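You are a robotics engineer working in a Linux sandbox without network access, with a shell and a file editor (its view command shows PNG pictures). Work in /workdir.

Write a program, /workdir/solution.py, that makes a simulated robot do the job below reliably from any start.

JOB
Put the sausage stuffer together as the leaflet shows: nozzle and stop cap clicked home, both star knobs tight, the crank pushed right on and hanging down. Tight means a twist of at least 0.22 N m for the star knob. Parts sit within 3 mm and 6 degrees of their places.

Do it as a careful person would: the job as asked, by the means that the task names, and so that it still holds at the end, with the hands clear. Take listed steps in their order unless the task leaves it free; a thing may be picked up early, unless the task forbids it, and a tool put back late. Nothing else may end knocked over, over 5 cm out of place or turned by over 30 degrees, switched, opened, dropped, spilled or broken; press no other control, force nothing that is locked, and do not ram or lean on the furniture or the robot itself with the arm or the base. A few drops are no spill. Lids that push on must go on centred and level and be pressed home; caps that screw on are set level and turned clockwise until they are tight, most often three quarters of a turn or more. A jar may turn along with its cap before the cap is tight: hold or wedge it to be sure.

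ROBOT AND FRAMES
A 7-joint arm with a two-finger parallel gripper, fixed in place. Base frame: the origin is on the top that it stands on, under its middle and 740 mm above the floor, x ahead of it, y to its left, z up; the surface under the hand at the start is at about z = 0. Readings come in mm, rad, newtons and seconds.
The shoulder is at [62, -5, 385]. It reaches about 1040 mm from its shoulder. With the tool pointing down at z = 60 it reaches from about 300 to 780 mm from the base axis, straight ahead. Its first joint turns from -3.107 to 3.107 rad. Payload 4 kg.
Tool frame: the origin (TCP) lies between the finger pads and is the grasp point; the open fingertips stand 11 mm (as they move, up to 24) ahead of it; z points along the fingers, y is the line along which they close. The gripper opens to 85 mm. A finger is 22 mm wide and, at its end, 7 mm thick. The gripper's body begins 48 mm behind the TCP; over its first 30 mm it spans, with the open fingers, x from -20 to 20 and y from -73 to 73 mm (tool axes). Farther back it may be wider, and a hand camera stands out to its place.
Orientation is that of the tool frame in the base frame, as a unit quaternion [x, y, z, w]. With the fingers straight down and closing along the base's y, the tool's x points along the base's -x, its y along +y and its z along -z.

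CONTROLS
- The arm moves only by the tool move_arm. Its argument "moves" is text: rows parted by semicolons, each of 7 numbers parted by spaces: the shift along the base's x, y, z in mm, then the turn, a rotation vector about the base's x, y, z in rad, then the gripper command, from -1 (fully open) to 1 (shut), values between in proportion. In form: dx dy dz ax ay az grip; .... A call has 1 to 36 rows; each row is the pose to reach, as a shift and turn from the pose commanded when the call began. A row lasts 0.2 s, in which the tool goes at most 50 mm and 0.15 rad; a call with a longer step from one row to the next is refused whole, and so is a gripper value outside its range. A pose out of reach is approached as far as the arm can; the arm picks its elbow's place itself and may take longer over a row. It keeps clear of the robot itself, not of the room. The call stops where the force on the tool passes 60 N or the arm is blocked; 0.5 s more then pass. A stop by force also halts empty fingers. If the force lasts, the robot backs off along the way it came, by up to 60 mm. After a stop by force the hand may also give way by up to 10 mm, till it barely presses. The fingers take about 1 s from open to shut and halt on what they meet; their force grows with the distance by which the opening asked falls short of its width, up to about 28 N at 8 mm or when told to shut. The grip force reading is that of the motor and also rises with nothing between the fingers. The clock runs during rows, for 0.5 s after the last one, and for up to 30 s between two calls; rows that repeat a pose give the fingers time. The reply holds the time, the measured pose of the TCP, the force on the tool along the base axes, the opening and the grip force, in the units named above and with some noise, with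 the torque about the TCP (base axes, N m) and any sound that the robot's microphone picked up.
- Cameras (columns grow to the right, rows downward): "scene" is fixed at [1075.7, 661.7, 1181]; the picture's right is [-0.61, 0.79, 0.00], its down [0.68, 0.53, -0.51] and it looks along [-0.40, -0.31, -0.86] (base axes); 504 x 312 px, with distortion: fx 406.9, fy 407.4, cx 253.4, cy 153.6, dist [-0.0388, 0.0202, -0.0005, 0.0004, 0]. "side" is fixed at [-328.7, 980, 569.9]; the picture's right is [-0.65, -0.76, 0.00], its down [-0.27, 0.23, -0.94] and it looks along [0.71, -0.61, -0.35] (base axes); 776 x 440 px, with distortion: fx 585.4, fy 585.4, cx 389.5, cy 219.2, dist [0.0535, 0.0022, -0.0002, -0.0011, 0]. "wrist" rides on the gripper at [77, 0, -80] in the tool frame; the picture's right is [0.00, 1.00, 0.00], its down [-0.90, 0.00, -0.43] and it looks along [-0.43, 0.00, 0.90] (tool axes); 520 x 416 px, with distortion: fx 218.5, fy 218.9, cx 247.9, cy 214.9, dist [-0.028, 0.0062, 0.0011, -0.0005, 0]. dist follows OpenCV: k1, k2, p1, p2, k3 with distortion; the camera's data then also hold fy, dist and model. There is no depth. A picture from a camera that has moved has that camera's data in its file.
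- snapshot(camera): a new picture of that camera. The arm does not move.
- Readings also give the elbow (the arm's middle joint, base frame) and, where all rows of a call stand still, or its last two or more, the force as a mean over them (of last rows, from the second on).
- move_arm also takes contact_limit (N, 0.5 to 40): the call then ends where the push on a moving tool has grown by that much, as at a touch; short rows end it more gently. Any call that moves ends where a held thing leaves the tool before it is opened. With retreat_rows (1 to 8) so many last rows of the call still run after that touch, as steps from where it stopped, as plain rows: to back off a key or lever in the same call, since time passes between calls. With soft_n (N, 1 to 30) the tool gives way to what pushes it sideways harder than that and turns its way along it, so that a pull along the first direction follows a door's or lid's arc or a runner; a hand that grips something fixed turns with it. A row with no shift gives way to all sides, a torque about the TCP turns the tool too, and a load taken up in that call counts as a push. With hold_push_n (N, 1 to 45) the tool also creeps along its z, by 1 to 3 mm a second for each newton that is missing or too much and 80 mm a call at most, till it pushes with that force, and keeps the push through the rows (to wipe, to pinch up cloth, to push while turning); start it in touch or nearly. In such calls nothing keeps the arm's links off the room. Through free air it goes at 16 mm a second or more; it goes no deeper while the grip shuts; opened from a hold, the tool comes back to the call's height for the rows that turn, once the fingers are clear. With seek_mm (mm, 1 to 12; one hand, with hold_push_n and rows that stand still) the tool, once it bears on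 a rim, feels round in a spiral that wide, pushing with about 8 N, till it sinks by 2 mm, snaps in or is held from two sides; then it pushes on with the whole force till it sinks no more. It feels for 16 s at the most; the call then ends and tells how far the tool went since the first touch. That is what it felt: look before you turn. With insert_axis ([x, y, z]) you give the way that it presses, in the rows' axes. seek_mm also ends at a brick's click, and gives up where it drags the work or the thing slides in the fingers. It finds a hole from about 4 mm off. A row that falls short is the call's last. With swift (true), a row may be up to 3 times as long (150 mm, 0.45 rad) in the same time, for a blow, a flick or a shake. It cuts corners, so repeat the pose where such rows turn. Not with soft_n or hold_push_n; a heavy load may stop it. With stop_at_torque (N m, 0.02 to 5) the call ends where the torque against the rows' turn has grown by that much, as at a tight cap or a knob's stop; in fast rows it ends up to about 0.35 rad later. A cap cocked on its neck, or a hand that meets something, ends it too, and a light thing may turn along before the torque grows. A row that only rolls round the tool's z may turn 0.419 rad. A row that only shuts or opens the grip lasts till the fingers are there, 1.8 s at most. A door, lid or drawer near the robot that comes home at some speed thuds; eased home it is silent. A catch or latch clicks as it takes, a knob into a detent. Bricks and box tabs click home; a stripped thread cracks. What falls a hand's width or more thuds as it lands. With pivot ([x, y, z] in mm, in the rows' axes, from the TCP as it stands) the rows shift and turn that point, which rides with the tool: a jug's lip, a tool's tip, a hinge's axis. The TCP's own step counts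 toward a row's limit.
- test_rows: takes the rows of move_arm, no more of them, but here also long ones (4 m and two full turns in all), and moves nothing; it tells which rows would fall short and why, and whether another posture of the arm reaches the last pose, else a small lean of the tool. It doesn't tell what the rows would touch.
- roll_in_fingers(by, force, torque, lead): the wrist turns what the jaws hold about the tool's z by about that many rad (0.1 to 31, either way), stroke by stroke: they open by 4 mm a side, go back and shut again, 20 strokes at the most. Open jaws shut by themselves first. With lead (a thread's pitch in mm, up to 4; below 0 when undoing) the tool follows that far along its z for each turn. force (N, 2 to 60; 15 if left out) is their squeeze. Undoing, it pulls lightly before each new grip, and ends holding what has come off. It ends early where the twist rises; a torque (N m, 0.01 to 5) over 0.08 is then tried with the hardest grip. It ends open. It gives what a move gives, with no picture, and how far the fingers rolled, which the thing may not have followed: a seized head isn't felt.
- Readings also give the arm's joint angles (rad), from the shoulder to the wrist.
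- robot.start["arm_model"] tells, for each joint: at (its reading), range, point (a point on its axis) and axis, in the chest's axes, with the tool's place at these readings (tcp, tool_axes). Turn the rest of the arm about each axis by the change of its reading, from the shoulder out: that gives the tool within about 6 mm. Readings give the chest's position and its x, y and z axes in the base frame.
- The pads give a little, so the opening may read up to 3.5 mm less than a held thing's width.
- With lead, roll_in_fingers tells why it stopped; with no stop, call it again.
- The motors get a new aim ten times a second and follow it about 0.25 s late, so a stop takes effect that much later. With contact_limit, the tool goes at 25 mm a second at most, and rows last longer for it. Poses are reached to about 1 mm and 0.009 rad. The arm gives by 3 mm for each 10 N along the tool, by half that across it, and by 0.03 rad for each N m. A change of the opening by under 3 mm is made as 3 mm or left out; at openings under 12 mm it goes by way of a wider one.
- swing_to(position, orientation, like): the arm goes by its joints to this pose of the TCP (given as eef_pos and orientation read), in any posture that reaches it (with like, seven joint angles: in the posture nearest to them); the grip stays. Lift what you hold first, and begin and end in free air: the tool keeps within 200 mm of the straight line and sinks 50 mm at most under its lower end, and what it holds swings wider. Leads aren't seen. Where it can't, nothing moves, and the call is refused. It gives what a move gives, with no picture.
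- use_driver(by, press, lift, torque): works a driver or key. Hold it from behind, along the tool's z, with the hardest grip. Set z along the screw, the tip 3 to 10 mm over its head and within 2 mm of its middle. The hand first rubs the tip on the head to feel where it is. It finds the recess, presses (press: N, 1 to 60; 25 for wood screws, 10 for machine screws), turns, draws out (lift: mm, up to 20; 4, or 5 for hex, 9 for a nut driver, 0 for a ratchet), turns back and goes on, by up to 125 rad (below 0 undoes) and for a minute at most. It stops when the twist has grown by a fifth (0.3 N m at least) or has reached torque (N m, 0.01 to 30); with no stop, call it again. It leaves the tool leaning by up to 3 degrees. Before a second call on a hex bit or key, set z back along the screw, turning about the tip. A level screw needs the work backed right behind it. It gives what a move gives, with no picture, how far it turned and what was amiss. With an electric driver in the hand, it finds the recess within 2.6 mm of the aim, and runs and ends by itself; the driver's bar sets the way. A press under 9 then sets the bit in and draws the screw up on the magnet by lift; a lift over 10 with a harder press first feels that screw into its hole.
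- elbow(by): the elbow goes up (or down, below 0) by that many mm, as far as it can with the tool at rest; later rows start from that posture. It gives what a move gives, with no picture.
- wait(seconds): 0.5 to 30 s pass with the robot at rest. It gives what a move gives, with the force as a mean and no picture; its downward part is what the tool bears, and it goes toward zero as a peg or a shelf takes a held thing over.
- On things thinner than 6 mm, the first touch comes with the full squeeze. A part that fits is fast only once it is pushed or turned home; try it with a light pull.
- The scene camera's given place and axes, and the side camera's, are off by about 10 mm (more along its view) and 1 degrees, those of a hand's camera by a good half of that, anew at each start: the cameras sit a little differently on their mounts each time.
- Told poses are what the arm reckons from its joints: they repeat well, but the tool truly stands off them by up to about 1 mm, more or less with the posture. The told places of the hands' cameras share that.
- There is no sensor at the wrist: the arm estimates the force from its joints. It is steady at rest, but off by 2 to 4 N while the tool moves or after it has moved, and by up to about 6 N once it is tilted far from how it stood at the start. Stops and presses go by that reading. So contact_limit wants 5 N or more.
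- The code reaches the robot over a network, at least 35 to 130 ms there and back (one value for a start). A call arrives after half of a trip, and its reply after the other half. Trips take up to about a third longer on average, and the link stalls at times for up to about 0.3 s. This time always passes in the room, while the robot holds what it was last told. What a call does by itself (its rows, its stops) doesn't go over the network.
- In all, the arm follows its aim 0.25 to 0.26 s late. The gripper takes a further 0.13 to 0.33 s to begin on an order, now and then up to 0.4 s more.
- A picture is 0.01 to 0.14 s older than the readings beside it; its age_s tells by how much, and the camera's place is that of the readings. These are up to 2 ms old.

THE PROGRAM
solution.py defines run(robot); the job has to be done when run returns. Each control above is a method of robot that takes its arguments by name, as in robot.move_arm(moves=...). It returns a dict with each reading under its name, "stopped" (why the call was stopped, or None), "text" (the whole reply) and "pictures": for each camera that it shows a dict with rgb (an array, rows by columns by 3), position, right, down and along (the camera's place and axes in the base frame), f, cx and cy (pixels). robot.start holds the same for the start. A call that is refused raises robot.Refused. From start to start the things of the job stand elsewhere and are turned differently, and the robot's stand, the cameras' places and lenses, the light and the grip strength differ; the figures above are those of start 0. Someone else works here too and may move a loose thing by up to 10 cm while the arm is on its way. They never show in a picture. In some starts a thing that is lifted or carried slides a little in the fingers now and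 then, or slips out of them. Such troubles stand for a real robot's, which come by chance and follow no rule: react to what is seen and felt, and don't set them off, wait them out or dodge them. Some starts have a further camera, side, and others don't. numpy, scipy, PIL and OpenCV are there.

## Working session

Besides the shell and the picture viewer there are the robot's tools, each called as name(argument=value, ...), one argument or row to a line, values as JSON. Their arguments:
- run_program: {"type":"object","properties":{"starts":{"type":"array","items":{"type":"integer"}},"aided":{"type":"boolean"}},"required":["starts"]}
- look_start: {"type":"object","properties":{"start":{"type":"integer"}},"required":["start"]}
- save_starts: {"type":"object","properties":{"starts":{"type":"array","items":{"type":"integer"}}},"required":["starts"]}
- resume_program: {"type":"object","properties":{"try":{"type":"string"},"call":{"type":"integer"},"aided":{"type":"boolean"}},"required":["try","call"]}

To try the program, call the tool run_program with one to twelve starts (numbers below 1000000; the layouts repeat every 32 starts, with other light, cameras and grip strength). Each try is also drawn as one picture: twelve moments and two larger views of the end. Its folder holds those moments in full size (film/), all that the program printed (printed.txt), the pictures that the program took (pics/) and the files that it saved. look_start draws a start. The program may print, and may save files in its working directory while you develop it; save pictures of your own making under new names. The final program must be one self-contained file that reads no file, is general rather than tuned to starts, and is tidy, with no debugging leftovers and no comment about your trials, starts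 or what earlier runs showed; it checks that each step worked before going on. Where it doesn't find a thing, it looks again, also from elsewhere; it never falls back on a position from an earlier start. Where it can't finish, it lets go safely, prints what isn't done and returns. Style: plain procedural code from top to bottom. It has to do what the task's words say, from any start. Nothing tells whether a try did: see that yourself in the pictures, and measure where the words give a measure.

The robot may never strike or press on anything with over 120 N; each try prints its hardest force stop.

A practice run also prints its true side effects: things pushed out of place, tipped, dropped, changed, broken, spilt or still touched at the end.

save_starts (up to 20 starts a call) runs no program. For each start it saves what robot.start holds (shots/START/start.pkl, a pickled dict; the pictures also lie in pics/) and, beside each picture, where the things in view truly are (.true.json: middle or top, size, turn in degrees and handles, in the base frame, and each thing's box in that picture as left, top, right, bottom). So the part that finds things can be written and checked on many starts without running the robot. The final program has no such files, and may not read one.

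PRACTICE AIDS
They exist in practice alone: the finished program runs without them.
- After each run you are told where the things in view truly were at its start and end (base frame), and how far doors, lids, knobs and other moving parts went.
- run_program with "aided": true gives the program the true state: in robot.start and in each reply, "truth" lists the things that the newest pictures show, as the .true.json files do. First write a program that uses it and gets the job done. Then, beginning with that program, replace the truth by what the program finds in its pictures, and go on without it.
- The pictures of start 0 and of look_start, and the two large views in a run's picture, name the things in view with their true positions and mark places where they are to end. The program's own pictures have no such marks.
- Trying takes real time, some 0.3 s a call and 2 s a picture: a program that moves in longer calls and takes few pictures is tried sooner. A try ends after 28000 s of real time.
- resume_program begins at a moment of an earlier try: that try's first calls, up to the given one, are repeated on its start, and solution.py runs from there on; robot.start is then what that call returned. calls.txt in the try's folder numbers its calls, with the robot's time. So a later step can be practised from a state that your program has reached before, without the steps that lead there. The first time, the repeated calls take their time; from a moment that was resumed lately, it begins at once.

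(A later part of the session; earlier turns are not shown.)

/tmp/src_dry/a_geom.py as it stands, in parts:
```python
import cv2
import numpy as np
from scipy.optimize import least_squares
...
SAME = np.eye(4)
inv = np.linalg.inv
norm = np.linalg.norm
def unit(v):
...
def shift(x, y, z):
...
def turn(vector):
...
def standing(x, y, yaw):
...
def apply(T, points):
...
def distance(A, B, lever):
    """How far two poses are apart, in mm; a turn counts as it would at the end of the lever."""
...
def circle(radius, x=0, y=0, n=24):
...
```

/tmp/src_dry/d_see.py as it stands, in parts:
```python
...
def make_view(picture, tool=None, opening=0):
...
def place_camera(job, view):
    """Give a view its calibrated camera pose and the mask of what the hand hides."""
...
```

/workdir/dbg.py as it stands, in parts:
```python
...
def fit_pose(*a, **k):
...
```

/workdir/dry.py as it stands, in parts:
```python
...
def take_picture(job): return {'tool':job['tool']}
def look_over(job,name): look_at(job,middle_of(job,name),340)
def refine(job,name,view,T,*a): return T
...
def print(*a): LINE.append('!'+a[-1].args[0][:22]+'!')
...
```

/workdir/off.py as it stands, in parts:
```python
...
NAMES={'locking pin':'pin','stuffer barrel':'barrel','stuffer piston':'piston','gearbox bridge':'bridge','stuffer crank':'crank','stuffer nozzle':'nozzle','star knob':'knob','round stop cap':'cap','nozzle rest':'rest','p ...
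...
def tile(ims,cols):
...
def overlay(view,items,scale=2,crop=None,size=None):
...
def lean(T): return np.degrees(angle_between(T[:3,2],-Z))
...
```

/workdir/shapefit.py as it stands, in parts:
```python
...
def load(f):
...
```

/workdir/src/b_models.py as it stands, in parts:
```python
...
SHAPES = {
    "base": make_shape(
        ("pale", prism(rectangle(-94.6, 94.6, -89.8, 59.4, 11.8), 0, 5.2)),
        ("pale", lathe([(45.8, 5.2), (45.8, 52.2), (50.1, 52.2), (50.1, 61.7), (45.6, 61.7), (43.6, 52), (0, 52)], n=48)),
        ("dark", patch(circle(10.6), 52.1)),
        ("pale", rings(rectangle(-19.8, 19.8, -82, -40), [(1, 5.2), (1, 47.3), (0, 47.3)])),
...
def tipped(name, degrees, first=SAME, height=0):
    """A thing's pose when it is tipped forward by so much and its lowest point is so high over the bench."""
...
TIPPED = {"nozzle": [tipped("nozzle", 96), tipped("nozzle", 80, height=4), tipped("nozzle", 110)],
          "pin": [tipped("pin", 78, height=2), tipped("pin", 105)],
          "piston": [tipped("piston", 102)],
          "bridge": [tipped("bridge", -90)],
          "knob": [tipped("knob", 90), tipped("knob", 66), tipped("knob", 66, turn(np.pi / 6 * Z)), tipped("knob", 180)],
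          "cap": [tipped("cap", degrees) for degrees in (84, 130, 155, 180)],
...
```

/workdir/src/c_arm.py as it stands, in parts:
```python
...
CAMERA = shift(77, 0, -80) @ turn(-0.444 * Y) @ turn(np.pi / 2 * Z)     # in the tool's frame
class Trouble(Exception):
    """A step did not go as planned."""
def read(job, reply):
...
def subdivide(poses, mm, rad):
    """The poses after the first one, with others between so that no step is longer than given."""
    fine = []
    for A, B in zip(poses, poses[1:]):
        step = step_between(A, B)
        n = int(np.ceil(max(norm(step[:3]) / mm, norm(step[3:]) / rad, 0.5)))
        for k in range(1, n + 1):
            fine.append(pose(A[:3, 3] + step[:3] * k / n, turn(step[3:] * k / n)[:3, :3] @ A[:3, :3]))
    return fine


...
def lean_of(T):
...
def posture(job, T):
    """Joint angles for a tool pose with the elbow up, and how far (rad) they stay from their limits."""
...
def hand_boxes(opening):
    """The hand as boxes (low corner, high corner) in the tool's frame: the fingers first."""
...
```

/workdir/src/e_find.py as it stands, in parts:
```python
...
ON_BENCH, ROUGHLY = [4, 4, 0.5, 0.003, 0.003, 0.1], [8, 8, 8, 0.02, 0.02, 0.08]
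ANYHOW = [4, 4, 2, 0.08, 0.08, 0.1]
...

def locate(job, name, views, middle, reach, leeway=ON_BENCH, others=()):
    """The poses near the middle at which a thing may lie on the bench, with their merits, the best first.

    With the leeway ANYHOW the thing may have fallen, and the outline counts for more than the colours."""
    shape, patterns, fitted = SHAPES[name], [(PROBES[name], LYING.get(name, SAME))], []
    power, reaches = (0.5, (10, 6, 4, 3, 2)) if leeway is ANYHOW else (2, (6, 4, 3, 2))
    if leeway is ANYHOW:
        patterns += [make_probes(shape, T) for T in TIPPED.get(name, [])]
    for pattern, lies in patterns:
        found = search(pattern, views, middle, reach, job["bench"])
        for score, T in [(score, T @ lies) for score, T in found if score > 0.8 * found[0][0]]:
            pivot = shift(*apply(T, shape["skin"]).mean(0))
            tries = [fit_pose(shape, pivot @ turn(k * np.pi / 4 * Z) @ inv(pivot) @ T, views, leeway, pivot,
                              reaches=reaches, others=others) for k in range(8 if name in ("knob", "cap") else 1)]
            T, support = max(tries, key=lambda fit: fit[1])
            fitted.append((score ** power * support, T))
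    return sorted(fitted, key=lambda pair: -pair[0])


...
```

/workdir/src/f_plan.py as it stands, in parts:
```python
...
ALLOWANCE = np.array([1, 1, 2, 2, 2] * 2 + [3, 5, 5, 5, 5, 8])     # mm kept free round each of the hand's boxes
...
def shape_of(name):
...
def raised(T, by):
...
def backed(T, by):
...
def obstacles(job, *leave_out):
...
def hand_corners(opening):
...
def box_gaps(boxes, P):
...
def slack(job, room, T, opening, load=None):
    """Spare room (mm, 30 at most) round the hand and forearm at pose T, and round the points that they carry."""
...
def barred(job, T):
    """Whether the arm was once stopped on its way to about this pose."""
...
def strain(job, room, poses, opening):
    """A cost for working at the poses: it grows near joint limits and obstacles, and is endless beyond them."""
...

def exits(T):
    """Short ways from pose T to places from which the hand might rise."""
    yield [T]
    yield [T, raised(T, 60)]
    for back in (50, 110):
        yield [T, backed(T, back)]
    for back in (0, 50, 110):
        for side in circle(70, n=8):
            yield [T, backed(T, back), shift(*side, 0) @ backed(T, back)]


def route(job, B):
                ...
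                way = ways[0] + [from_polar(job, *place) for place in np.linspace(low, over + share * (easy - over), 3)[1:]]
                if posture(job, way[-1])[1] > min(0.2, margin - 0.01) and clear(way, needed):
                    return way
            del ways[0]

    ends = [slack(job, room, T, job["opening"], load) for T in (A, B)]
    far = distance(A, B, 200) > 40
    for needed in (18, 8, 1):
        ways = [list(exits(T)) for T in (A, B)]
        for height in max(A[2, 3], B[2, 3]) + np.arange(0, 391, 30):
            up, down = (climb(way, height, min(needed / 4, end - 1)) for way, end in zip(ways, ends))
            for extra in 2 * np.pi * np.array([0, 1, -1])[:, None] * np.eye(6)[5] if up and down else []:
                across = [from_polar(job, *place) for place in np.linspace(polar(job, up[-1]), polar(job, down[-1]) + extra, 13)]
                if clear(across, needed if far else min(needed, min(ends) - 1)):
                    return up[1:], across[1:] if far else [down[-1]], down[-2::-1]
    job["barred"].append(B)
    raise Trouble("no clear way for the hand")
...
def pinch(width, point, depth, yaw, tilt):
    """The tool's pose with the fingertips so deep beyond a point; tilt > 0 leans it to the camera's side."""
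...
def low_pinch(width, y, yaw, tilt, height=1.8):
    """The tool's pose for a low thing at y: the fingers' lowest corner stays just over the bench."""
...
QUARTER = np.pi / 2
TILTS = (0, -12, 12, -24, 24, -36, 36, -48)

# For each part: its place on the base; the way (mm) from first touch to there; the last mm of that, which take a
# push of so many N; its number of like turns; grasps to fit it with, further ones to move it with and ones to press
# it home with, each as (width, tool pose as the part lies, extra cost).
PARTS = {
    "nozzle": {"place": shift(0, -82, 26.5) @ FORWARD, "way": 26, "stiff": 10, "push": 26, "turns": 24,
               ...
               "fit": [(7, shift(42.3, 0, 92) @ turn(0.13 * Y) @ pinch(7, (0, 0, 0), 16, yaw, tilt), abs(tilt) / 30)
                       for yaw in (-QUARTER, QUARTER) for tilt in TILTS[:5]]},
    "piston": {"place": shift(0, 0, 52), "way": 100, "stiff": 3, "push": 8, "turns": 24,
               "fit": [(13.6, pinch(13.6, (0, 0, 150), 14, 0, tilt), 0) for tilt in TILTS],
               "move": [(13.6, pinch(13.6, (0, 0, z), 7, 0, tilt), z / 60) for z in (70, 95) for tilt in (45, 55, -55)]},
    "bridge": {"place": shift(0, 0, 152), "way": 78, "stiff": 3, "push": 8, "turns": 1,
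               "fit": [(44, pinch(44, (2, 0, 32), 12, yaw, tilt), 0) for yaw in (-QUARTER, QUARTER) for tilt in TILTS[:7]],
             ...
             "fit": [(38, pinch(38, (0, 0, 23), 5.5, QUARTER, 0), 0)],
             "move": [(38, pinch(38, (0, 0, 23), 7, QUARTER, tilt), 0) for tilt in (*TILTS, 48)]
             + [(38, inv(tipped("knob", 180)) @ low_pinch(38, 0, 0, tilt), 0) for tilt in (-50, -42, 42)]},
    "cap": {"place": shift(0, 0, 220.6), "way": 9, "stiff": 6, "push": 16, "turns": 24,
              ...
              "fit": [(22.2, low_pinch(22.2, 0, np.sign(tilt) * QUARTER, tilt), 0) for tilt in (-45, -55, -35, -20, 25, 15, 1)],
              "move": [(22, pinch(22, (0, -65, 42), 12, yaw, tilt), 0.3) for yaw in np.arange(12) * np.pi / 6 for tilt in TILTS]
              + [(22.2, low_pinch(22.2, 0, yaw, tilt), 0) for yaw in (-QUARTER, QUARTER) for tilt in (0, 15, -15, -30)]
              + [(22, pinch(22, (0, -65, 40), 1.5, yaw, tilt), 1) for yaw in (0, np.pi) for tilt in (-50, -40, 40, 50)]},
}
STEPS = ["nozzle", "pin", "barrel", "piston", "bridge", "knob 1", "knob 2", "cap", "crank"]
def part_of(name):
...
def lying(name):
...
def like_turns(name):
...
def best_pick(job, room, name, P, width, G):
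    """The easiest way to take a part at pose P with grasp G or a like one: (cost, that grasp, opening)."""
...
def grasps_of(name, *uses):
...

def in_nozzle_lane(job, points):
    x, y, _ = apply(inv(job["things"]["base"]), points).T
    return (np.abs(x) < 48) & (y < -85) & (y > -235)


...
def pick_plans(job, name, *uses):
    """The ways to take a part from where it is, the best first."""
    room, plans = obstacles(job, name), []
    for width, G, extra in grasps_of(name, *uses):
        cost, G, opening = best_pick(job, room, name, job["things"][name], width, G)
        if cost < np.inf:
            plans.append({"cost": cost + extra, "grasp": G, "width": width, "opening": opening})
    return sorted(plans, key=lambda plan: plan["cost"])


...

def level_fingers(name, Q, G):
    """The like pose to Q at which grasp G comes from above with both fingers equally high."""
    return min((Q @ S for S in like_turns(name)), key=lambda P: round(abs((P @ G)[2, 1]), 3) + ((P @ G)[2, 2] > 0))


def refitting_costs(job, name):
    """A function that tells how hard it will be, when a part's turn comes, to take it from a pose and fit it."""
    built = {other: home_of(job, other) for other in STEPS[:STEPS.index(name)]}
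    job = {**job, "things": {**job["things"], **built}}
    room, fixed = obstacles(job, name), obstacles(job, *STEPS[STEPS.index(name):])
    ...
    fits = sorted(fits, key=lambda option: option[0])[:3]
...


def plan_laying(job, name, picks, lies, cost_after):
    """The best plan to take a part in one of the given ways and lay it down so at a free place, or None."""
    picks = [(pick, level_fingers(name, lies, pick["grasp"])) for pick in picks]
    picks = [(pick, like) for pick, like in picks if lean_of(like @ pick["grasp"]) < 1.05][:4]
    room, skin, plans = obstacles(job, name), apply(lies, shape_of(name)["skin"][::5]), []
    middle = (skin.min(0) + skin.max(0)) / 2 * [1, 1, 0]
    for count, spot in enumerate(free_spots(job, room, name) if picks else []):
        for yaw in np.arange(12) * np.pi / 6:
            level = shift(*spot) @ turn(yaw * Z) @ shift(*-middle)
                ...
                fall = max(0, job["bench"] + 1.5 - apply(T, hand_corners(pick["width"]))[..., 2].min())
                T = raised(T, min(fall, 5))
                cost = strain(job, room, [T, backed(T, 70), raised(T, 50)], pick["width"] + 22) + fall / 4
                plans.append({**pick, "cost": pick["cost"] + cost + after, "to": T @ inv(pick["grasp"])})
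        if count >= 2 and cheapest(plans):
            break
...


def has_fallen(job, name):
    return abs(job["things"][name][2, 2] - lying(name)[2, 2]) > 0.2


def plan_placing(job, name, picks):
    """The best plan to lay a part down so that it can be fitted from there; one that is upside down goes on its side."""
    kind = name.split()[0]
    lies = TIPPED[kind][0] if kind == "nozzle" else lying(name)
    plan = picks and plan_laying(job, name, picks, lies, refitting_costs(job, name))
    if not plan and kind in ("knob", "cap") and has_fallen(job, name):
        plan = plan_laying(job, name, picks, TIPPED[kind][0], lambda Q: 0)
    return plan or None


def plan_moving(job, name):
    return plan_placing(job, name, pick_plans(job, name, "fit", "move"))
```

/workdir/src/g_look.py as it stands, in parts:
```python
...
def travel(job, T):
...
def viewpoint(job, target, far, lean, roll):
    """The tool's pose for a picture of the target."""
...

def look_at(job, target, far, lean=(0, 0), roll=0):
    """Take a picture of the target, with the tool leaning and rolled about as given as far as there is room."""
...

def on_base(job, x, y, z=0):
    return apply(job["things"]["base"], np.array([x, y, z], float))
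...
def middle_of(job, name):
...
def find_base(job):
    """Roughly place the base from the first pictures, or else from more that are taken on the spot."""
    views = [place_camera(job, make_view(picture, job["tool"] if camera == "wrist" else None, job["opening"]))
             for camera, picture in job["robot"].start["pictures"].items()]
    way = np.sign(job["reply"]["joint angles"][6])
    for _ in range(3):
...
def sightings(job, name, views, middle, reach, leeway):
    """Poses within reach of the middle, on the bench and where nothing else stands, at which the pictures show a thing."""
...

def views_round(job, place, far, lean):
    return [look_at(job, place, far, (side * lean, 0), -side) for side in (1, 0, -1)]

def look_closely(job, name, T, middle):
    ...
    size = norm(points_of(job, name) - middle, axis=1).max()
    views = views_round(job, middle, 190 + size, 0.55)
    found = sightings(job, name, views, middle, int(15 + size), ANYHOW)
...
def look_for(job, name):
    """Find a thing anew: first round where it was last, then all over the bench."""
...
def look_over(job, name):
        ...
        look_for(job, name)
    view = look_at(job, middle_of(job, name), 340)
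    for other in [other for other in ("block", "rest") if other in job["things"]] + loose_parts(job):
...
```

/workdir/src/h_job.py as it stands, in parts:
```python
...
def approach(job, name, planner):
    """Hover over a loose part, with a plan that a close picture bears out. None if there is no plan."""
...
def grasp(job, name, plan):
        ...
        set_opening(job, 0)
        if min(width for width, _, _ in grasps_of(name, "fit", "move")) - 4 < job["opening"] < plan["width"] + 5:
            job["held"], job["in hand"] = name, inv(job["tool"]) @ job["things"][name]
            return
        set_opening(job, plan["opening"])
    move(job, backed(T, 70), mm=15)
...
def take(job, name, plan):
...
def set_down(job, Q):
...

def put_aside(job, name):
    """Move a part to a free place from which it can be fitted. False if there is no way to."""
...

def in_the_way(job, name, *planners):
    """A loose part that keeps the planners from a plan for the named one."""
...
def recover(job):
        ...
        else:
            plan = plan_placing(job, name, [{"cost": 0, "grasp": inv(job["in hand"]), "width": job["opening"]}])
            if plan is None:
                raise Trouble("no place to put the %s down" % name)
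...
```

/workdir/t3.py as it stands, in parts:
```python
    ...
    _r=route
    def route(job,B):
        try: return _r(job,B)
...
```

View /workdir/v/b.png

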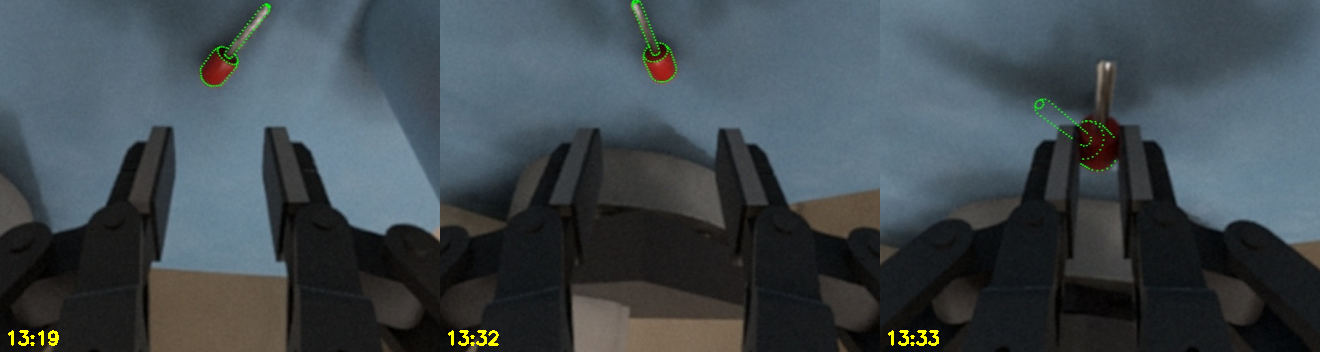

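```bash
cd /workdir && cp -r src /tmp/src_018 && python3 - <<'EOF'
import re
def sub(f,a,b,n=1):
    s=open(f).read(); assert s.count(a)>=1,(f,a); open(f,'w').write(s.replace(a,b) if n==0 else s.replace(a,b,n))
F='src/f_plan.py'
sub('src/b_models.py','''          "piston": [tipped("piston", 102)],''','''          "barrel": [tipped("barrel", 88.2)],
          "piston": [tipped("piston", 102)],''')
sub(F,'''# push of so many N; its number of like turns; grasps to fit it with, further ones to move it with and ones to press
# it home with, each as (width, tool pose as the part lies, extra cost).''','''# push of so many N; its number of like turns; grasps to fit it with, further ones to move it with and ones to press
# it home with, each as (width, tool pose as the part lies, extra cost); and where to take it if it has fallen over
# (width, points in it, and how far to either side of them).''')
sub(F,'''                       for yaw in (-QUARTER, QUARTER) for tilt in TILTS[:5]]},
    "piston"''','''                       for yaw in (-QUARTER, QUARTER) for tilt in TILTS[:5]],
               "fallen": (7, [(0, 0, 89), (0, 0, 11)], 42)},
    "piston"''')
sub(F,'''               "move": [(13.6, pinch(13.6, (0, 0, z), 7, 0, tilt), z / 60) for z in (70, 95) for tilt in (45, 55, -55)]},''','''               "fallen": (13.6, [(0, 0, 65), (0, 0, 100)], 0)},''')
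sub(F,'''for tilt in TILTS]
               + [(44, pinch(44, (2, 0, 24), 7, yaw, tilt), 1) for yaw in (-QUARTER, QUARTER) for tilt in (-45, 45)]},''','''for tilt in TILTS],
               "fallen": (44, [(2, -3, 27)], 0)},''')
sub(F,'''for tilt in (*TILTS, 48)]
             + [(38, inv(tipped("knob", 180)) @ low_pinch(38, 0, 0, tilt), 0) for tilt in (-50, -42, 42)]},''','''for tilt in TILTS],
             "fallen": (38, [(0, 0, 23.5)], 0)},''')
sub(F,'''for tilt in TILTS]
            + [(26, pinch(26, (0, 0, 17), 5, 0, side * tilt) @ shift(x, 0, 0), 1)
               for side in (-1, 1) for tilt in (42, 110, 122, 135) for x in (-2.5, 2.5)]},''','''for tilt in TILTS],
            "fallen": (26, [(0, 0, 17.5)], 0)},''')
sub(F,'''for tilt in (0, 15, -15, -30)]
              + [(22, pinch(22, (0, -65, 40), 1.5, yaw, tilt), 1) for yaw in (0, np.pi) for tilt in (-50, -40, 40, 50)]},''','''for tilt in (0, 15, -15, -30)],
              "fallen": (22, [(0, -65, 38)], 0)},''')
sub(F,'''def in_nozzle_lane(''','''def fallen_grasps(job, name, P):
    """Grasps for a part that has fallen over and lies at pose P: the fingers close level, across its axis."""
    width, points, aside = part_of(name)["fallen"]
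    for (x, y, z), side, yaw, tilt in product(apply(P, np.array(points, float)), {aside, -aside}, (0, np.pi),
                                              (0, -20, 20, -35, 35, -45, 45, -55, 55)):
        place = raised(standing(x, y, np.arctan2(P[1, 2], P[0, 2])), job["bench"]) @ shift(0, side, 0)
        G = inv(P) @ place @ low_pinch(width, 0, yaw, tilt, max(1.8, z - job["bench"] - 12))
        if box_gaps(hand_boxes(width + 18), apply(inv(G), shape_of(name)["skin"])).min() > 0:
            yield width, G, 0


def has_fallen(job, name):
    return "fallen" in part_of(name) and job["things"][name][2, 2] < 0.8


def in_nozzle_lane(''')
sub(F,'''    room, plans = obstacles(job, name), []
    for width, G, extra in grasps_of(name, *uses):
        cost''','''    room, plans, grasps = obstacles(job, name), [], grasps_of(name, *uses)
    if has_fallen(job, name):
        grasps = fallen_grasps(job, name, job["things"][name]) if "move" in uses else []
    for width, G, extra in grasps:
        cost''')
s=open(F).read()
a=s.index('def level_fingers'); b=s.index('def refitting_costs')
s=s[:a]+'''def laid(name, lies, width, G):
    """The like pose to lies in which grasp G can lay a part on the bench, with both fingers equally high, or None."""
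    Q = min((lies @ S for S in like_turns(name)), key=lambda Q: round(abs((Q @ G)[2, 1]), 3) + ((Q @ G)[2, 2] > 0))
    return Q if lean_of(Q @ G) < 1 and apply(Q @ G, hand_corners(width))[..., 2].min() > -3.5 else None


'''+s[b:]
a=s.index('def plan_laying')
s=s[:a]+'''def righting_costs(job, name, lies):
    """A function that tells how hard it will be to take a part that lies on its side so that it can be stood up."""
    room = obstacles(job, name)
    grasps = [(width, G) for width, G, _ in fallen_grasps(job, name, raised(lies, job["bench"]))
              if laid(name, SAME, width, G) is not None]
    return lambda Q: min((best_pick(job, room, name, Q, width, G)[0] for width, G in grasps), default=np.inf)


'''+s[a:]
s=s.replace('''    picks = [(pick, level_fingers(name, lies, pick["grasp"])) for pick in picks]
    picks = [(pick, like) for pick, like in picks if lean_of(like @ pick["grasp"]) < 1.05][:4]
''','''    picks = [(pick, laid(name, lies, pick["width"], pick["grasp"])) for pick in picks]
    picks = [(pick, like) for pick, like in picks if like is not None][:4]
''').replace('''                T = raised(T, min(fall, 5))
                cost = strain(job, room, [T, backed(T, 70), raised(T, 50)], pick["width"] + 22) + fall / 4
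''','''                T = raised(T, fall)
                cost = strain(job, room, [T, backed(T, 70), raised(T, 50)], pick["width"] + 22) + fall / 4
''')
a=s.index('def has_fallen(job, name):\n    return abs'); b=s.index('def plan_moving')
s=s[:a]+'''def plan_placing(job, name, picks):
    """The best plan to lay a part down so that it can be fitted from there, or else stood up from there."""
    kind = name.split()[0]
    lies = TIPPED[kind][0] if kind == "nozzle" else lying(name)
    plan = plan_laying(job, name, picks, lies, refitting_costs(job, name)) if picks else None
    for lies in TIPPED[kind][:2] if has_fallen(job, name) else []:
        plan = plan or plan_laying(job, name, picks, lies, righting_costs(job, name, lies))
    return plan


'''+s[b:]
open(F,'w').write(s)
sub('src/a_geom.py','import cv2\n','from itertools import product\n\nimport cv2\n')
E='src/e_find.py'
sub(E,'''        for score, T in [(score, T @ lies) for score, T in found if score > 0.8 * found[0][0]]:
            pivot = shift(*apply(T, shape["skin"]).mean(0))
            tries = [fit_pose(shape, pivot @ turn(k * np.pi / 4 * Z) @ inv(pivot) @ T, views, leeway, pivot,
                              reaches=reaches, others=others) for k in range(8 if name in ("knob", "cap") else 1)]
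            T, support = max(tries, key=lambda fit: fit[1])
''','''        for score, place in [option for option in found if option[0] > 0.8 * found[0][0]]:
            guesses = [place @ turn(2 * np.pi * k / turns * Z) @ lies for k in range(turns)]
            T, support = max((fit_pose(shape, T, views, leeway, shift(*apply(T, shape["skin"]).mean(0)), reaches=reaches)
                              for T in guesses), key=lambda fit: fit[1])
''')
sub(E,'def locate(job, name, views, middle, reach, leeway=ON_BENCH, others=()):','def locate(job, name, views, middle, reach, leeway):')
sub(E,'''    power, reaches = (0.5, (10, 6, 4, 3, 2)) if leeway is ANYHOW else (2, (6, 4, 3, 2))
    if leeway is ANYHOW:
''','''    power, reaches, turns = 2, (6, 4, 3, 2), 4 if name == "knob" else 1
    if leeway is ANYHOW:
        power, reaches, turns = 0.5, (10, 6, 4, 3, 2), {"pin": 16, "knob": 8, "cap": 8, "barrel": 2}.get(name, 1)
''')
G='src/g_look.py'
sub(G,'''    views = [place_camera(job, make_view(picture, job["tool"] if camera == "wrist" else None, job["opening"]))
             for camera, picture in job["robot"].start["pictures"].items()]
''','''    views = [place_camera(job, make_view(picture)) for picture in job["robot"].start["pictures"].values()]
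''')
s=open(G).read()
a=s.index('def look_at(job'); b=s.index('def on_base')
s=s[:a]+'''def look_at(job, target, far, lean=(0, 0), roll=0, name=None):
    """Take a picture of the target (on the named thing), with the tool leaning and rolled as given if there is room."""
    room, screens, options = obstacles(job, job["held"]), obstacles(job, job["held"], name)["tree"], []
    for aside, ahead, more_roll, farther in product((0, -0.3, 0.3, -0.6, 0.6), (0, -0.2, 0.2, -0.4, 0.4, -0.6, -0.8),
                                                    (0, -0.8, 0.8, -1.6, 1.6, -2.4, 2.4), (0, 90, 180)):
        T = viewpoint(job, target, far + farther, np.add(lean, (aside, ahead)), roll + more_roll)
        sight = target + unit((T @ CAMERA)[:3, 3] - target) * np.arange(40, far, 15)[:, None]
        screened = name and screens.query(sight, distance_upper_bound=20)[0].min() < 20
        options.append((1.5 * aside ** 2 + ahead ** 2 + 0.1 * more_roll ** 2 + farther / 200 + bool(screened), T))
    for _, T in sorted(options, key=lambda option: option[0]):
        if posture(job, T)[1] > 0.25 and slack(job, room, T, job["opening"]) > 20 and not barred(job, T):
            travel(job, T)
            return take_picture(job)
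    raise Trouble("no place to look from")


'''+s[b:]
s=s.replace('''def views_round(job, place, far, lean):
    return [look_at(job, place, far, (side * lean, 0), -side) for side in (1, 0, -1)]''','''def views_round(job, place, far, lean, name=None):
    return [look_at(job, place, far, (side * lean, 0), -side, name) for side in (1, 0, -1)]''')
s=s.replace('views_round(job, middle, 190 + size, 0.55)','views_round(job, middle, 190 + size, 0.55, name)')
s=s.replace('view = look_at(job, middle_of(job, name), 340)','view = look_at(job, middle_of(job, name), 340, name=name)')
open(G,'w').write(s)
EOF
sed -i 's/look_at(job,middle_of(job,name),340)/look_at(job,middle_of(job,name),340,name=name)/' dry.py
cat > t4.py <<'EOF'
# python3 t4.py run start name pic0 pic1 pic2 [reach]: ANYHOW detection on three pictures near the truth
exec(open('off.py').read())
def loadp(run,s,n):
    v,job,tr=pickle.load(open(f'runs/{run}_start{s}/p%03d.pkl'%n,'rb')); v['image']=v['image'].astype(np.float32); return v,job,tr
if __name__=='__main__':
  ims=[]
  for a in sys.argv[1:]:
    run,s,name,n,reach=a.split(':'); L=[loadp(run,s,k) for k in range(int(n)-2,int(n)+1)]; views=[l[0] for l in L]; job=L[-1][1]
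    t=[t for l in L for t in l[2] or [] if NAMES[t['name']]==name][-1]; t0=time.time()
    R=sightings(job,name,views,np.array(t['centre'])+[20,10,0],int(reach),ANYHOW)
    print(a,t['centre'],t['yaw'],' | '.join('%.2f %s tip %.0f dir %.0f'%(m,c.round(),np.degrees(np.arccos(T[2,2])),np.degrees(np.arctan2(T[1,2],T[0,2]))) for m,T,c in R[:3]),'%.0fs'%(time.time()-t0))
    ims+=[overlay(v,[(name,R[0][1])],size=200) for v in views]
  cv2.imwrite('v/b.png',tile(ims,6))
EOF
export OMP_NUM_THREADS=1; python3 t4.py 018:1:barrel:33:320 018:12:barrel:57:320 018:5:pin:14:45 018:5:pin:11:320 018:12:knob:22:45 018:13:pin:39:45
```

```text
018:1:barrel:33:320 [289.0, -121.0, 45.0] 64.0 0.50 [ 287. -121.   45.] tip 88 dir 152 | 0.14 [ 625. -134.   49.] tip 4 dir 177 | 0.12 [ 89. -78.  48.] tip 78 dir 97 7s
018:12:barrel:57:320 [244.0, -217.0, 45.0] 77.0 0.45 [ 243. -216.   43.] tip 89 dir 164 | 0.11 [ 74. -81.  50.] tip 79 dir 89 | 0.11 [ 152. -201.   51.] tip 6 dir -11 6s
018:5:pin:14:45 [592.0, 148.0, 9.0] -59.0 0.50 [586. 143.  11.] tip 77 dir -149 | 0.48 [586. 143.  11.] tip 77 dir -149 | 0.48 [586. 143.  11.] tip 78 dir -149 4s
018:5:pin:11:320 [592.0, 148.0, 9.0] -59.0 0.55 [586. 144.  10.] tip 75 dir -148 | 0.52 [586. 144.  10.] tip 80 dir -149 | 0.45 [586. 145.  11.] tip 89 dir -144 13s
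018:12:knob:22:45 [629.0, -328.0, 15.0] 71.0  4sTraceback (most recent call last):
  File "/workdir/t4.py", line 12, in <module>
    ims+=[overlay(v,[(name,R[0][1])],size=200) for v in views]
                           ~^^^
IndexError: list index out of range
```

View /workdir/v/b.png

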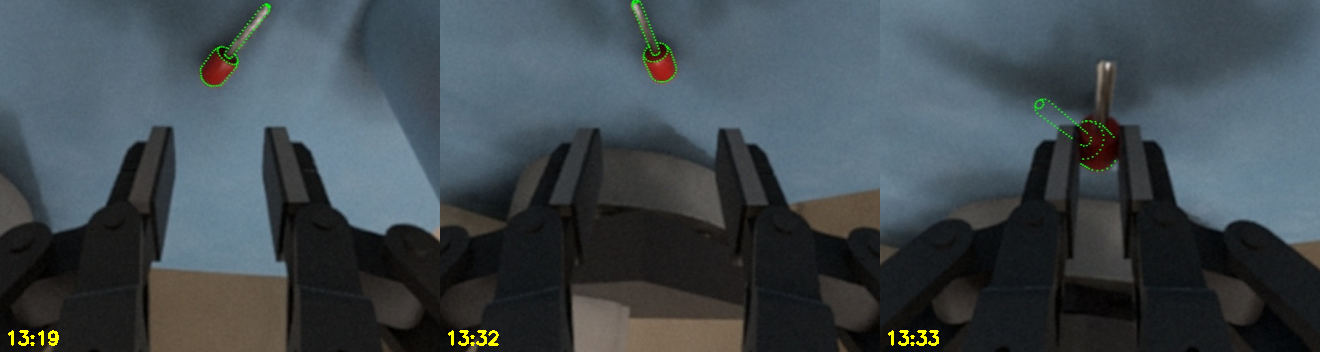

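```bash
cd /workdir && export OMP_NUM_THREADS=1; cat > /tmp/t5.py <<'EOF'
exec(open('t4.py').read().split("if __name__")[0])
ims=[]
for s,n in ((1,33),(12,57),(1,45),(12,69)):
    L=[loadp('018',s,k) for k in range(n-2,n+1)]; views=[l[0] for l in L]; job=L[-1][1]
    t=[t for l in L for t in l[2] or [] if NAMES[t['name']]=='barrel'][-1]
    R=sightings(job,'barrel',views,np.array(t['centre']),60,ANYHOW); T=R[0][1]; c=shift(*R[0][2])
    T2,s2=fit_pose(SHAPES['barrel'],c@turn(np.pi*Z)@inv(c)@T,views,ANYHOW,c,reaches=(10,6,4,3,2)); T1,s1=fit_pose(SHAPES['barrel'],T,views,ANYHOW,c,reaches=(10,6,4,3,2))
    print(s,n,'%.2f vs flipped %.2f'%(s1,s2))
    if n<60 and n!=45: ims+=[overlay(v,[('barrel',T)],size=250) for v in views]
cv2.imwrite('v/b.png',tile(ims,6))
EOF
python3 /tmp/t5.py; (python3 dry.py 1000 1002 1004 1006 1008 > /tmp/dry_a.txt 2>&1 &); timeout 500 python3 dry.py 1001 1003 1005 1007 1009 | cut -c1-420; cut -c1-420 /tmp/dry_a.txt
```

```text
1 33 0.57 vs flipped 0.46
12 57 0.51 vs flipped 0.38
1 45 0.53 vs flipped 0.42
12 69 0.45 vs flipped 0.36
1001 FAIL (cra35>0) noz24 (pin0>90) pin45 !the barrel cannot be g! !the barrel cannot be g! !the barrel cannot be g! !the barrel cannot be g! !the barrel cannot be g! !the barrel cannot be g! !the barrel cannot be g! !the barrel cannot be g! 96s
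1003 FAIL noz19 (pin15>90) pin55 (bar56>88) (bar56>0) bar7 (pis36>102) (pis45>0) pis12 !the bridge cannot be g! !the bridge cannot be g! !the bridge cannot be g! !the bridge cannot be g! !the bridge cannot be g! !the bridge cannot be g! !the bridge cannot be g! !the bridge cannot be g! 71s
1005 FAIL noz0 !the bridge cannot be g! !the bridge cannot be g! !the bridge cannot be g! !the bridge cannot be g! !the bridge cannot be g! !the bridge cannot be g! !the bridge cannot be g! !the bridge cannot be g! 124s
1007 FAIL (bar56>88) noz0 (pin0>90) pin45 (bar55>0) bar7 (pis20>102) (pis47>0) pis0 (bri45>0) bri0 (kno25>90) (kno35>0) kno0 (kno23>0) kno0 kno0 kno0 kno0 kno0 !the cap cannot be got ! !the cap cannot be got ! !the cap cannot be got ! !the cap cannot be got ! !the cap cannot be got ! !the cap cannot be got ! !the cap cannot be got ! !the cap cannot be got ! 128s
1000 FAIL (cap20>84) noz24 pin55 (pis45>0) (bar56>88) (bar60>0) bar7 pis0 !the bridge cannot be g! !the bridge cannot be g! !the bridge cannot be g! !the bridge cannot be g! !the bridge cannot be g! !the bridge cannot be g! !the bridge cannot be g! !the bridge cannot be g! 190s
1002 FAIL (cra35>0) noz0 (pin0>90) pin45 (bri45>0) (bar60>88) (bar60>0) bar7 (pis45>0) pis0 bri12 (kno0>90) (kno35>0) kno0 (kno35>90) (kno45>0) kno0 kno0 kno0 kno0 kno0 !the cap cannot be got ! !the cap cannot be got ! !the cap cannot be got ! !the cap cannot be got ! !the cap cannot be got ! !the cap cannot be got ! !the cap cannot be got ! !the cap cannot be got ! 170s
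```

View /workdir/v/b.png

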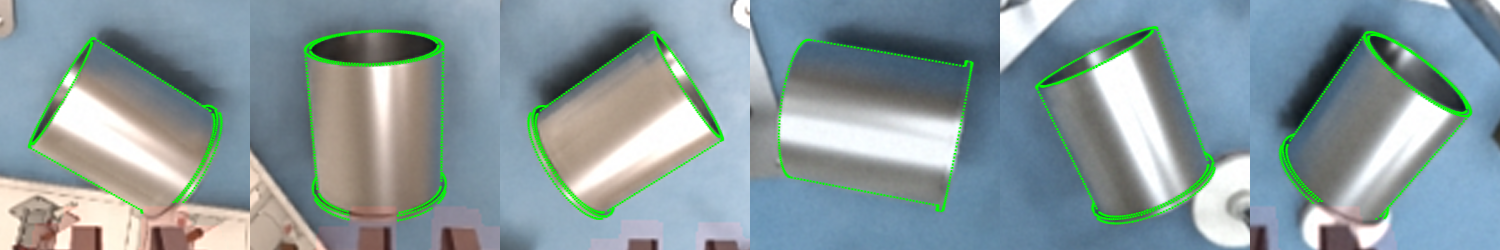

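```bash
cd /workdir && export OMP_NUM_THREADS=1; cat > /tmp/t6.py <<'EOF'
exec(open('off.py').read())
job={'bench':0}
for name in ('barrel','bridge','cap','piston','crank','knob'):
  for P in TIPPED[name][:1]+TIPPED[name][1:][-1:]:
    out=[]
    for w,G,_ in fallen_grasps(job,name,P):
        up=laid(name,SAME,w,G) is not None; side=laid(name,TIPPED[name][0],w,G) is not None
        out.append('%.0f>%.0f%s%s'%(lean(P@G),lean(G),'U'*up,'S'*side))
    print(name,'%.0f'%np.degrees(np.arccos(P[2,2])),' '.join(out[:40]))
name='barrel'; P=TIPPED[name][0]
for z0 in (89,93,96):
  for dz in (12,6,0):
    x,y,z=apply(P,np.array([0,0,z0])); r=[]
    for tilt in (20,35,45,55):
        place=standing(x,y,np.arctan2(P[1,2],P[0,2]))@shift(0,42,0); G=inv(P)@place@low_pinch(7,0,0,tilt,z-dz)
        S=apply(inv(G),SHAPES[name]['skin']); B=hand_boxes(25)
        g=(norm(np.maximum(np.maximum(B[:,0]-S[:,None],S[:,None]-B[:,1]),0),axis=2)-ALLOWANCE).min(0); r.append('%d: %.1f(box %d)'%(tilt,g.min(),g.argmin()))
    print(z0,dz,r)
EOF
python3 /tmp/t6.py; sed -i 's/^    try:$/    try:/' t3.py; cat > /tmp/t7.py <<'EOF'
exec(open('dry.py').read().split("if __name__")[0]); print=builtins.print
for s in sys.argv[1:]:
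    job=pickle.load(open('/tmp/dry%s.pkl'%s,'rb')); Bi=inv(job['things']['base']); name=[n for n in STEPS if n not in job['done']][0]; P=job['things'][name]
    print(s,name,'at',apply(Bi,P[:3,3]).round(),'r %.0f'%norm((P[:3,3]-job['shoulder'])[:2]),'tip %.0f'%np.degrees(np.arccos(P[2,2])),'axis vs radial %.0f'%np.degrees(np.arctan2(P[1,2],P[0,2])-np.arctan2(*(P[:3,3]-job['shoulder'])[1::-1])))
    pk=pick_plans(job,name,'fit','move'); print(' picks',['%.0f>%.0f %.1f'%(lean(P@p['grasp']),lean(p['grasp']),p['cost']) for p in pk][:10])
EOF
python3 /tmp/t7.py 1000 1001 1002 1003 1005 1007
```

```text
barrel 88 55>33US 55>33US 55>33US 55>33US 55>143S 55>143S 55>143S 55>143S
bridge 90 35>55US 45>45US 55>35U 35>55US 45>45US 55>35US
cap 84 0>84S 20>104S 20>64S 35>119S 35>49US 45>129S 45>39US 55>139S 55>29U 0>84S 20>64S 20>104S 35>49US 35>119S 45>39US 45>129S 55>29US 55>139
cap 180 0>180 20>160 20>160 35>145 35>145 45>135 45>135S 55>125S 55>125S 0>180 20>160 20>160 35>145 35>145 45>135 45>135S 55>125S 55>125S
piston 102 0>102S 20>82S 35>67S 45>57US 55>47US 0>102S 20>82S 35>67S 45>57US 55>47US 0>102S 20>122S 20>82S 35>67S 45>57US 55>47US 0>102S 20>82S 20>122S 35>67S 45>57US 55>47US
crank 90 0>90S 20>110S 20>70S 35>125S 35>55US 45>135S 45>45US 55>145S 55>35U 0>90S 20>70S 20>110S 35>55US 35>125S 45>45US 45>135S 55>35US 55>145
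crank 90 0>90 20>110 20>70 35>125 35>55U 45>135 45>45U 55>145 55>35U 0>90 20>70 20>110 35>55U 35>125 45>45U 45>135 55>35U 55>145
knob 90 0>90S 20>110S 20>70S 35>125S 35>55US 45>135S 45>45US 55>145S 55>35U 0>90S 20>70S 20>110S 35>55S 35>125S 45>45US 45>135S 55>35US 55>145
knob 180 0>180 20>160 20>160 35>145 35>145S 45>135S 45>135S 55>125S 55>125S 0>180 20>160 20>160 35>145 35>145S 45>135S 45>135S 55>125S 55>125S
89 12 ['20: -2.0(box 2)', '35: -2.0(box 2)', '45: -0.6(box 0)', '55: 2.6(box 0)']
89 6 ['20: -2.0(box 2)', '35: -2.0(box 2)', '45: -1.0(box 0)', '55: -0.7(box 0)']
89 0 ['20: -2.0(box 2)', '35: -2.0(box 2)', '45: -1.0(box 0)', '55: -1.0(box 0)']
93 12 ['20: -2.0(box 2)', '35: -1.9(box 2)', '45: 1.4(box 0)', '55: 4.1(box 0)']
93 6 ['20: -2.0(box 2)', '35: -2.0(box 2)', '45: -1.0(box 0)', '55: 0.9(box 0)']
93 0 ['20: -2.0(box 2)', '35: -1.0(box 0)', '45: -1.0(box 0)', '55: -1.0(box 0)']
96 12 ['20: -2.0(box 2)', '35: 0.2(box 0)', '45: 2.8(box 0)', '55: 5.1(box 0)']
96 6 ['20: -2.0(box 2)', '35: -1.0(box 0)', '45: -0.1(box 0)', '55: 1.8(box 0)']
96 0 ['20: -2.0(box 2)', '35: -1.0(box 0)', '45: -1.0(box 0)', '55: -1.0(box 0)']
1000 bridge at [285. -60.  16.] r 766 tip 90 axis vs radial 94
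 picks []
1001 barrel at [-334.  -19.   43.] r 270 tip 88 axis vs radial 4
 picks []
1002 cap at [276. -18.  24.] r 773 tip 130 axis vs radial -133
 picks []
1003 bridge at [-388.  -99.   16.] r 279 tip 90 axis vs radial 135
 picks []
1005 pin at [255. -98.   7.] r 673 tip 90 axis vs radial 89
 picks []
1007 cap at [141. -86.  28.] r 450 tip 155 axis vs radial -106
 picks ['5>160 0.2', '5>150 0.3', '0>155 0.3', '15>170 0.4', '20>175 0.4', '15>170 0.5', '20>175 0.5', '8>160 0.5', '6>155 0.9']
```

```bash
cd /workdir && export OMP_NUM_THREADS=1; cat > sub.py <<'EOF'
def sub(f,a,b):
    f={'a':'src/a_geom.py','b':'src/b_models.py','c':'src/c_arm.py','d':'src/d_see.py','e':'src/e_find.py','f':'src/f_plan.py','g':'src/g_look.py','h':'src/h_job.py'}.get(f,f)
    s=open(f).read(); assert s.count(a)==1,(f,s.count(a),a); open(f,'w').write(s.replace(a,b))
def swap(f,start,end,new):
    f={'a':'src/a_geom.py','b':'src/b_models.py','c':'src/c_arm.py','d':'src/d_see.py','e':'src/e_find.py','f':'src/f_plan.py','g':'src/g_look.py','h':'src/h_job.py'}.get(f,f)
    s=open(f).read(); a=s.index(start); b=s.index(end,a) if end else len(s); open(f,'w').write(s[:a]+new+s[b:])
EOF
python3 - <<'EOF'
from sub import *
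sub('f','''# it home with, each as (width, tool pose as the part lies, extra cost); and where to take it if it has fallen over
# (width, points in it, and how far to either side of them).''','''# it home with, each as (width, tool pose as the part lies, extra cost); and ways to take it if it has fallen over,
# each as (width, a point in it, how far beside that point, turns of the hand from closing across the part's axis).''')
sub('f','''TILTS = (0, -12, 12, -24, 24, -36, 36, -48)
''','''TILTS = (0, -12, 12, -24, 24, -36, 36, -48)
ACROSS, LENGTHWISE, ALL_ROUND = (0, np.pi), (-QUARTER, QUARTER), np.arange(12) * np.pi / 6
''')
sub('f','(7, [(0, 0, 89), (0, 0, 11)], 42)','[(10, (0, 0, z), side, ACROSS) for z in (95.5, 4.5) for side in (-41, 41)]')
sub('f','(13.6, [(0, 0, 65), (0, 0, 100)], 0)','[(13.6, (0, 0, z), 0, ACROSS) for z in (65, 100)]')
sub('f','(44, [(2, -3, 27)], 0)','[(44, (2, -3, 27), 0, ACROSS), (17, (11.9, -40, 27.5), 0, ALL_ROUND)]')
sub('f','(38, [(0, 0, 23.5)], 0)','[(38, (0, 0, 23.5), 0, ACROSS)]')
sub('f','(26, [(0, 0, 17.5)], 0)','[(26, (0, 0, 17), 0, ALL_ROUND)]')
sub('f','(22, [(0, -65, 38)], 0)','[(22, (0, -65, 38), 0, ACROSS), (18, (0, 0, 9), 0, LENGTHWISE)]')
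sub('f','for yaw in np.arange(12) * np.pi / 6 for tilt in TILTS]','for yaw in ALL_ROUND for tilt in TILTS]')
sub('f','        for yaw in np.arange(12) * np.pi / 6:','        for yaw in ALL_ROUND:')
swap('f','def fallen_grasps','def has_fallen','''def fallen_grasps(job, name, P):
    """Grasps, with level fingers, for a part that has fallen over and lies at pose P."""
    for width, point, side, yaws in part_of(name)["fallen"]:
        x, y, z = apply(P, np.array(point, float))
        place = raised(standing(x, y, np.arctan2(P[1, 2], P[0, 2])), job["bench"]) @ shift(0, side, 0)
        for yaw, tilt in product(yaws, (0, -20, 20, -35, 35, -45, 45, -55, 55)):
            G = inv(P) @ place @ low_pinch(width, 0, yaw, tilt, max(1.8, z - job["bench"] - 12))
            if box_gaps(hand_boxes(width + 18), apply(inv(G), shape_of(name)["skin"])).min() > 0:
                yield width, G, 1.5 * abs(np.sin(yaw))


''')
swap('f','def righting_costs','def plan_laying','''def righting_costs(job, name, lies):
    """A function that tells how hard it will be to take a fallen part from a pose so that it can be stood up."""
    room = obstacles(job, name)
    grasps = [(width, G) for width, G, extra in fallen_grasps(job, name, raised(lies, job["bench"]))
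              if extra < 0.1 and laid(name, SAME, width, G) is not None]
    return lambda Q: min((best_pick(job, room, name, Q, width, G)[0] for width, G in grasps), default=0)


''')
sub('f','for lies in TIPPED[kind][:2] if','for lies in TIPPED[kind] if')
sub('h','''        if min(width for width, _, _ in grasps_of(name, "fit", "move")) - 4 < job["opening"] < plan["width"] + 5:
            job["held"], job["in hand"] = name, inv(job["tool"]) @ job["things"][name]
            return
''','''        if max(3, 0.6 * plan["width"] - 4) < job["opening"] < plan["width"] + 5:
            job["held"], job["in hand"] = name, inv(job["tool"]) @ job["things"][name]
            if name == "pin":       # the fingers turn it square to them
                axis, head = job["in hand"][:3, 2], shift(*apply(job["in hand"], 9.5 * Z))
                job["in hand"] = head @ turn(np.cross(axis, unit(axis * [1, 0, 1]))) @ inv(head) @ job["in hand"]
            return
''')
swap('h','def put_aside','def in_the_way','''def plan_unloading(job):
    """The best plan to lay the held part down, or None."""
    return plan_placing(job, job["held"], [{"cost": 0, "grasp": inv(job["in hand"]), "width": job["opening"]}])


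def put_aside(job, name):
    """Move a part to a free place from which it can be fitted. False if there is no way to."""
    plan = approach(job, name, plan_moving)
    if plan:
        fallen = has_fallen(job, name)
        take(job, name, plan)
        if distance(job["in hand"], inv(plan["grasp"]), 40) > 6:
            plan = plan_unloading(job) or plan
        set_down(job, plan["to"])
        if fallen:
            look_for(job, name)
    return bool(plan)


''')
sub('h','''plan = plan_placing(job, name, [{"cost": 0, "grasp": inv(job["in hand"]), "width": job["opening"]}])
''','''plan = plan_unloading(job)
''')
EOF
(python3 dry.py 1000 1002 1004 1006 1008 > /tmp/dry_a.txt 2>&1 &); timeout 560 python3 dry.py 1001 1003 1005 1007 1009 | sed 's/\(![^!]*! \)\1*/\1/g' | cut -c1-420; sed 's/\(![^!]*! \)\1*/\1/g' /tmp/dry_a.txt | cut -c1-420
```

```text
1001 FAIL (cra35>0) noz24 (pin0>90) pin45 (bar45>0) bar7 (pis53>0) !no clear way for the h! 148s
1003 ok noz19 (pin15>90) pin55 (bar47>88) (bar38>0) bar7 (pis36>102) (pis45>0) pis12 (bri55>0) bri12 (kno45>90) (kno35>0) kno0 (kno23>0) kno0 kno0 kno0 kno0 kno0 (cap55>84) (cap45>0) cap0 (cra20>90) (cra45>0) cra55 153s
1005 FAIL noz0 (bri0>90) (pin0>90) pin45 !the barrel cannot be g! 164s
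1000 FAIL (cap20>84) noz24 pin55 (bar47>88) (bar38>0) bar7 (pis45>0) pis12 (bri45>0) bri0 !the knob 1 cannot be g! 157s
1002 ok (cra35>0) noz0 (pin0>90) pin45 (bar47>88) (bar45>0) bar7 (pis45>0) pis0 (bri45>0) bri0 (kno0>90) (kno35>0) kno0 (kno35>90) (kno45>0) kno0 kno0 kno0 kno0 kno0 (cap20>84) (cap35>0) cap0 cra55 127s
1004 ok (bar38>0) noz12 (pin15>90) pin45 bar7 (pis47>0) pis0 (bri55>0) bri12 (kno23>0) kno0 (kno37>0) kno0 kno0 kno0 kno0 kno0 (cap35>84) (cap45>0) cap0 (cra0>90) (cra45>0) cra55 78s
1006 ok (cap20>84) noz0 (pin0>90) pin45 (bar45>88) (bar47>0) bar7 (pis45>0) pis0 (bri35>0) bri0 (kno35>0) kno0 (kno45>0) kno0 kno0 kno0 kno0 kno0 (cap35>0) cap0 (cra45>0) cra45 121s
```

```bash
cd /workdir; export OMP_NUM_THREADS=1; sed 's/\(![^!]*! \)\1*/\1/g' /tmp/dry_a.txt | cut -c1-300 | tail -2; pgrep -af dry.py; python3 /tmp/t7.py 1000 1005; timeout 300 python3 t3.py 1001 | cut -c1-260 | head -12
```

```text
1006 ok (cap20>84) noz0 (pin0>90) pin45 (bar45>88) (bar47>0) bar7 (pis45>0) pis0 (bri35>0) bri0 (kno35>0) kno0 (kno45>0) kno0 kno0 kno0 kno0 kno0 (cap35>0) cap0 (cra45>0) cra45 121s
1008 ok noz15 (pin28>90) pin45 (bar38>0) bar7 (pis15>102) (pis47>0) pis0 (bri0>90) (bri45>0) bri0 (kno20>90) (kno35>0) kno0 (kno45>90) (kno45>0) kno0 kno0 kno0 kno0 kno0 (cap47>84) (!no clear way for the h!>84) (cap45>0) cap0 (cra0>90) (cra45>0) cra55 130s
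1000 knob 1 at [ 328. -112.   10.] r 821 tip 66 axis vs radial 83
 picks []
1005 barrel at [123. 168.  43.] r 484 tip 88 axis vs radial -126
 picks []
1001 None 31.6 A [-104.  103.  110.] [-1.08, 280.52, 109.45, 0.99, 0.04, 1.61] B [ 25. 143. 326.] [-0.16, 553.17, 325.59, 0.01, 0.2, 0.77]
['25/0.18', '30/0.14', '30/0.02', '30/-0.03', '30/0.13', '30/0.17', '30/0.21', '30/0.28', '30/0.35', '30/0.43']
[-1.08  1.09  0.    2.35 -1.73  1.01 -2.79] [ 0.72  0.42 -0.54]
['30/0.57', '30/0.46', '30/0.34', '30/0.21', '30/0.07', '30/-0.10', '9/-0.43', '-31/-0.49', '-71/-0.52', '-111/-0.56']
[-0.16  0.64  0.    1.23 -0.01  1.47  0.77] [-0.2   0.04 -0.98]
Traceback (most recent call last):
  File "/workdir/t3.py", line 26, in <module>
    recover(job); fit_part(job,name)
                  ~~~~~~~~^^^^^^^^^^
  File "<string>", line 1561, in fit_part
  File "<string>", line 1443, in fetch
  File "<string>", line 34, in look_over
```

```bash
cd /workdir && export OMP_NUM_THREADS=1; python3 - <<'EOF'
from sub import *
sub('f','(38, (0, 0, 23.5), 0, ACROSS)','(38, (0, 0, 23.5), 0, ALL_ROUND)')
swap('f','def exits','def route','''def exits(job, T):
    """Short ways from pose T to places from which the hand might rise."""
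    unwound = turn(0.4 * posture(job, T)[0][6] * Z)
    for roll in (SAME, unwound):
        yield [T, T @ roll]
        yield [T, raised(T @ roll, 60)]
        for back in (50, 110):
            yield [T, backed(T, back), backed(T @ roll, back)]
    for back in (0, 50, 110):
        for side in circle(70, n=8):
            yield [T, backed(T, back), shift(*side, 0) @ backed(T, back)]


''')
sub('f','list(exits(T))','list(exits(job, T))')
sub('f','''        n = int(np.ceil(max(norm(step[:3]) / mm, norm(step[3:]) / rad, 0.5)))''' if 0 else '''[T, backed(T, 70), raised(T, 50)], pick["width"] + 22)''','''[T, backed(T, 70), raised(T, 50), raised(T, 120)], pick["width"] + 22)''')
EOF
grep -n "0.5)))" src/c_arm.py; timeout 300 python3 t3.py 1001 | cut -c1-260 | head -8;  python3 /tmp/t7.py 1000
```

```text
42:        n = int(np.ceil(max(norm(step[:3]) / mm, norm(step[3:]) / rad, 0.5)))
[[-3.05, 3.05], [-2.2, 2.2], [-3.05, 3.05], [0.03, 2.53], [-3.05, 3.05], [-2.04, 2.04], [-3.05, 3.05]]
1000 knob 1 at [ 328. -112.   10.] r 821 tip 66 axis vs radial 83
 picks ['30>84 1.4', '30>84 1.5', '44>97 1.8', '35>86 1.8', '33>77 1.9', '28>77 1.9', '35>86 1.9', '32>57 1.9', '35>53 1.9', '31>73 1.9']
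```

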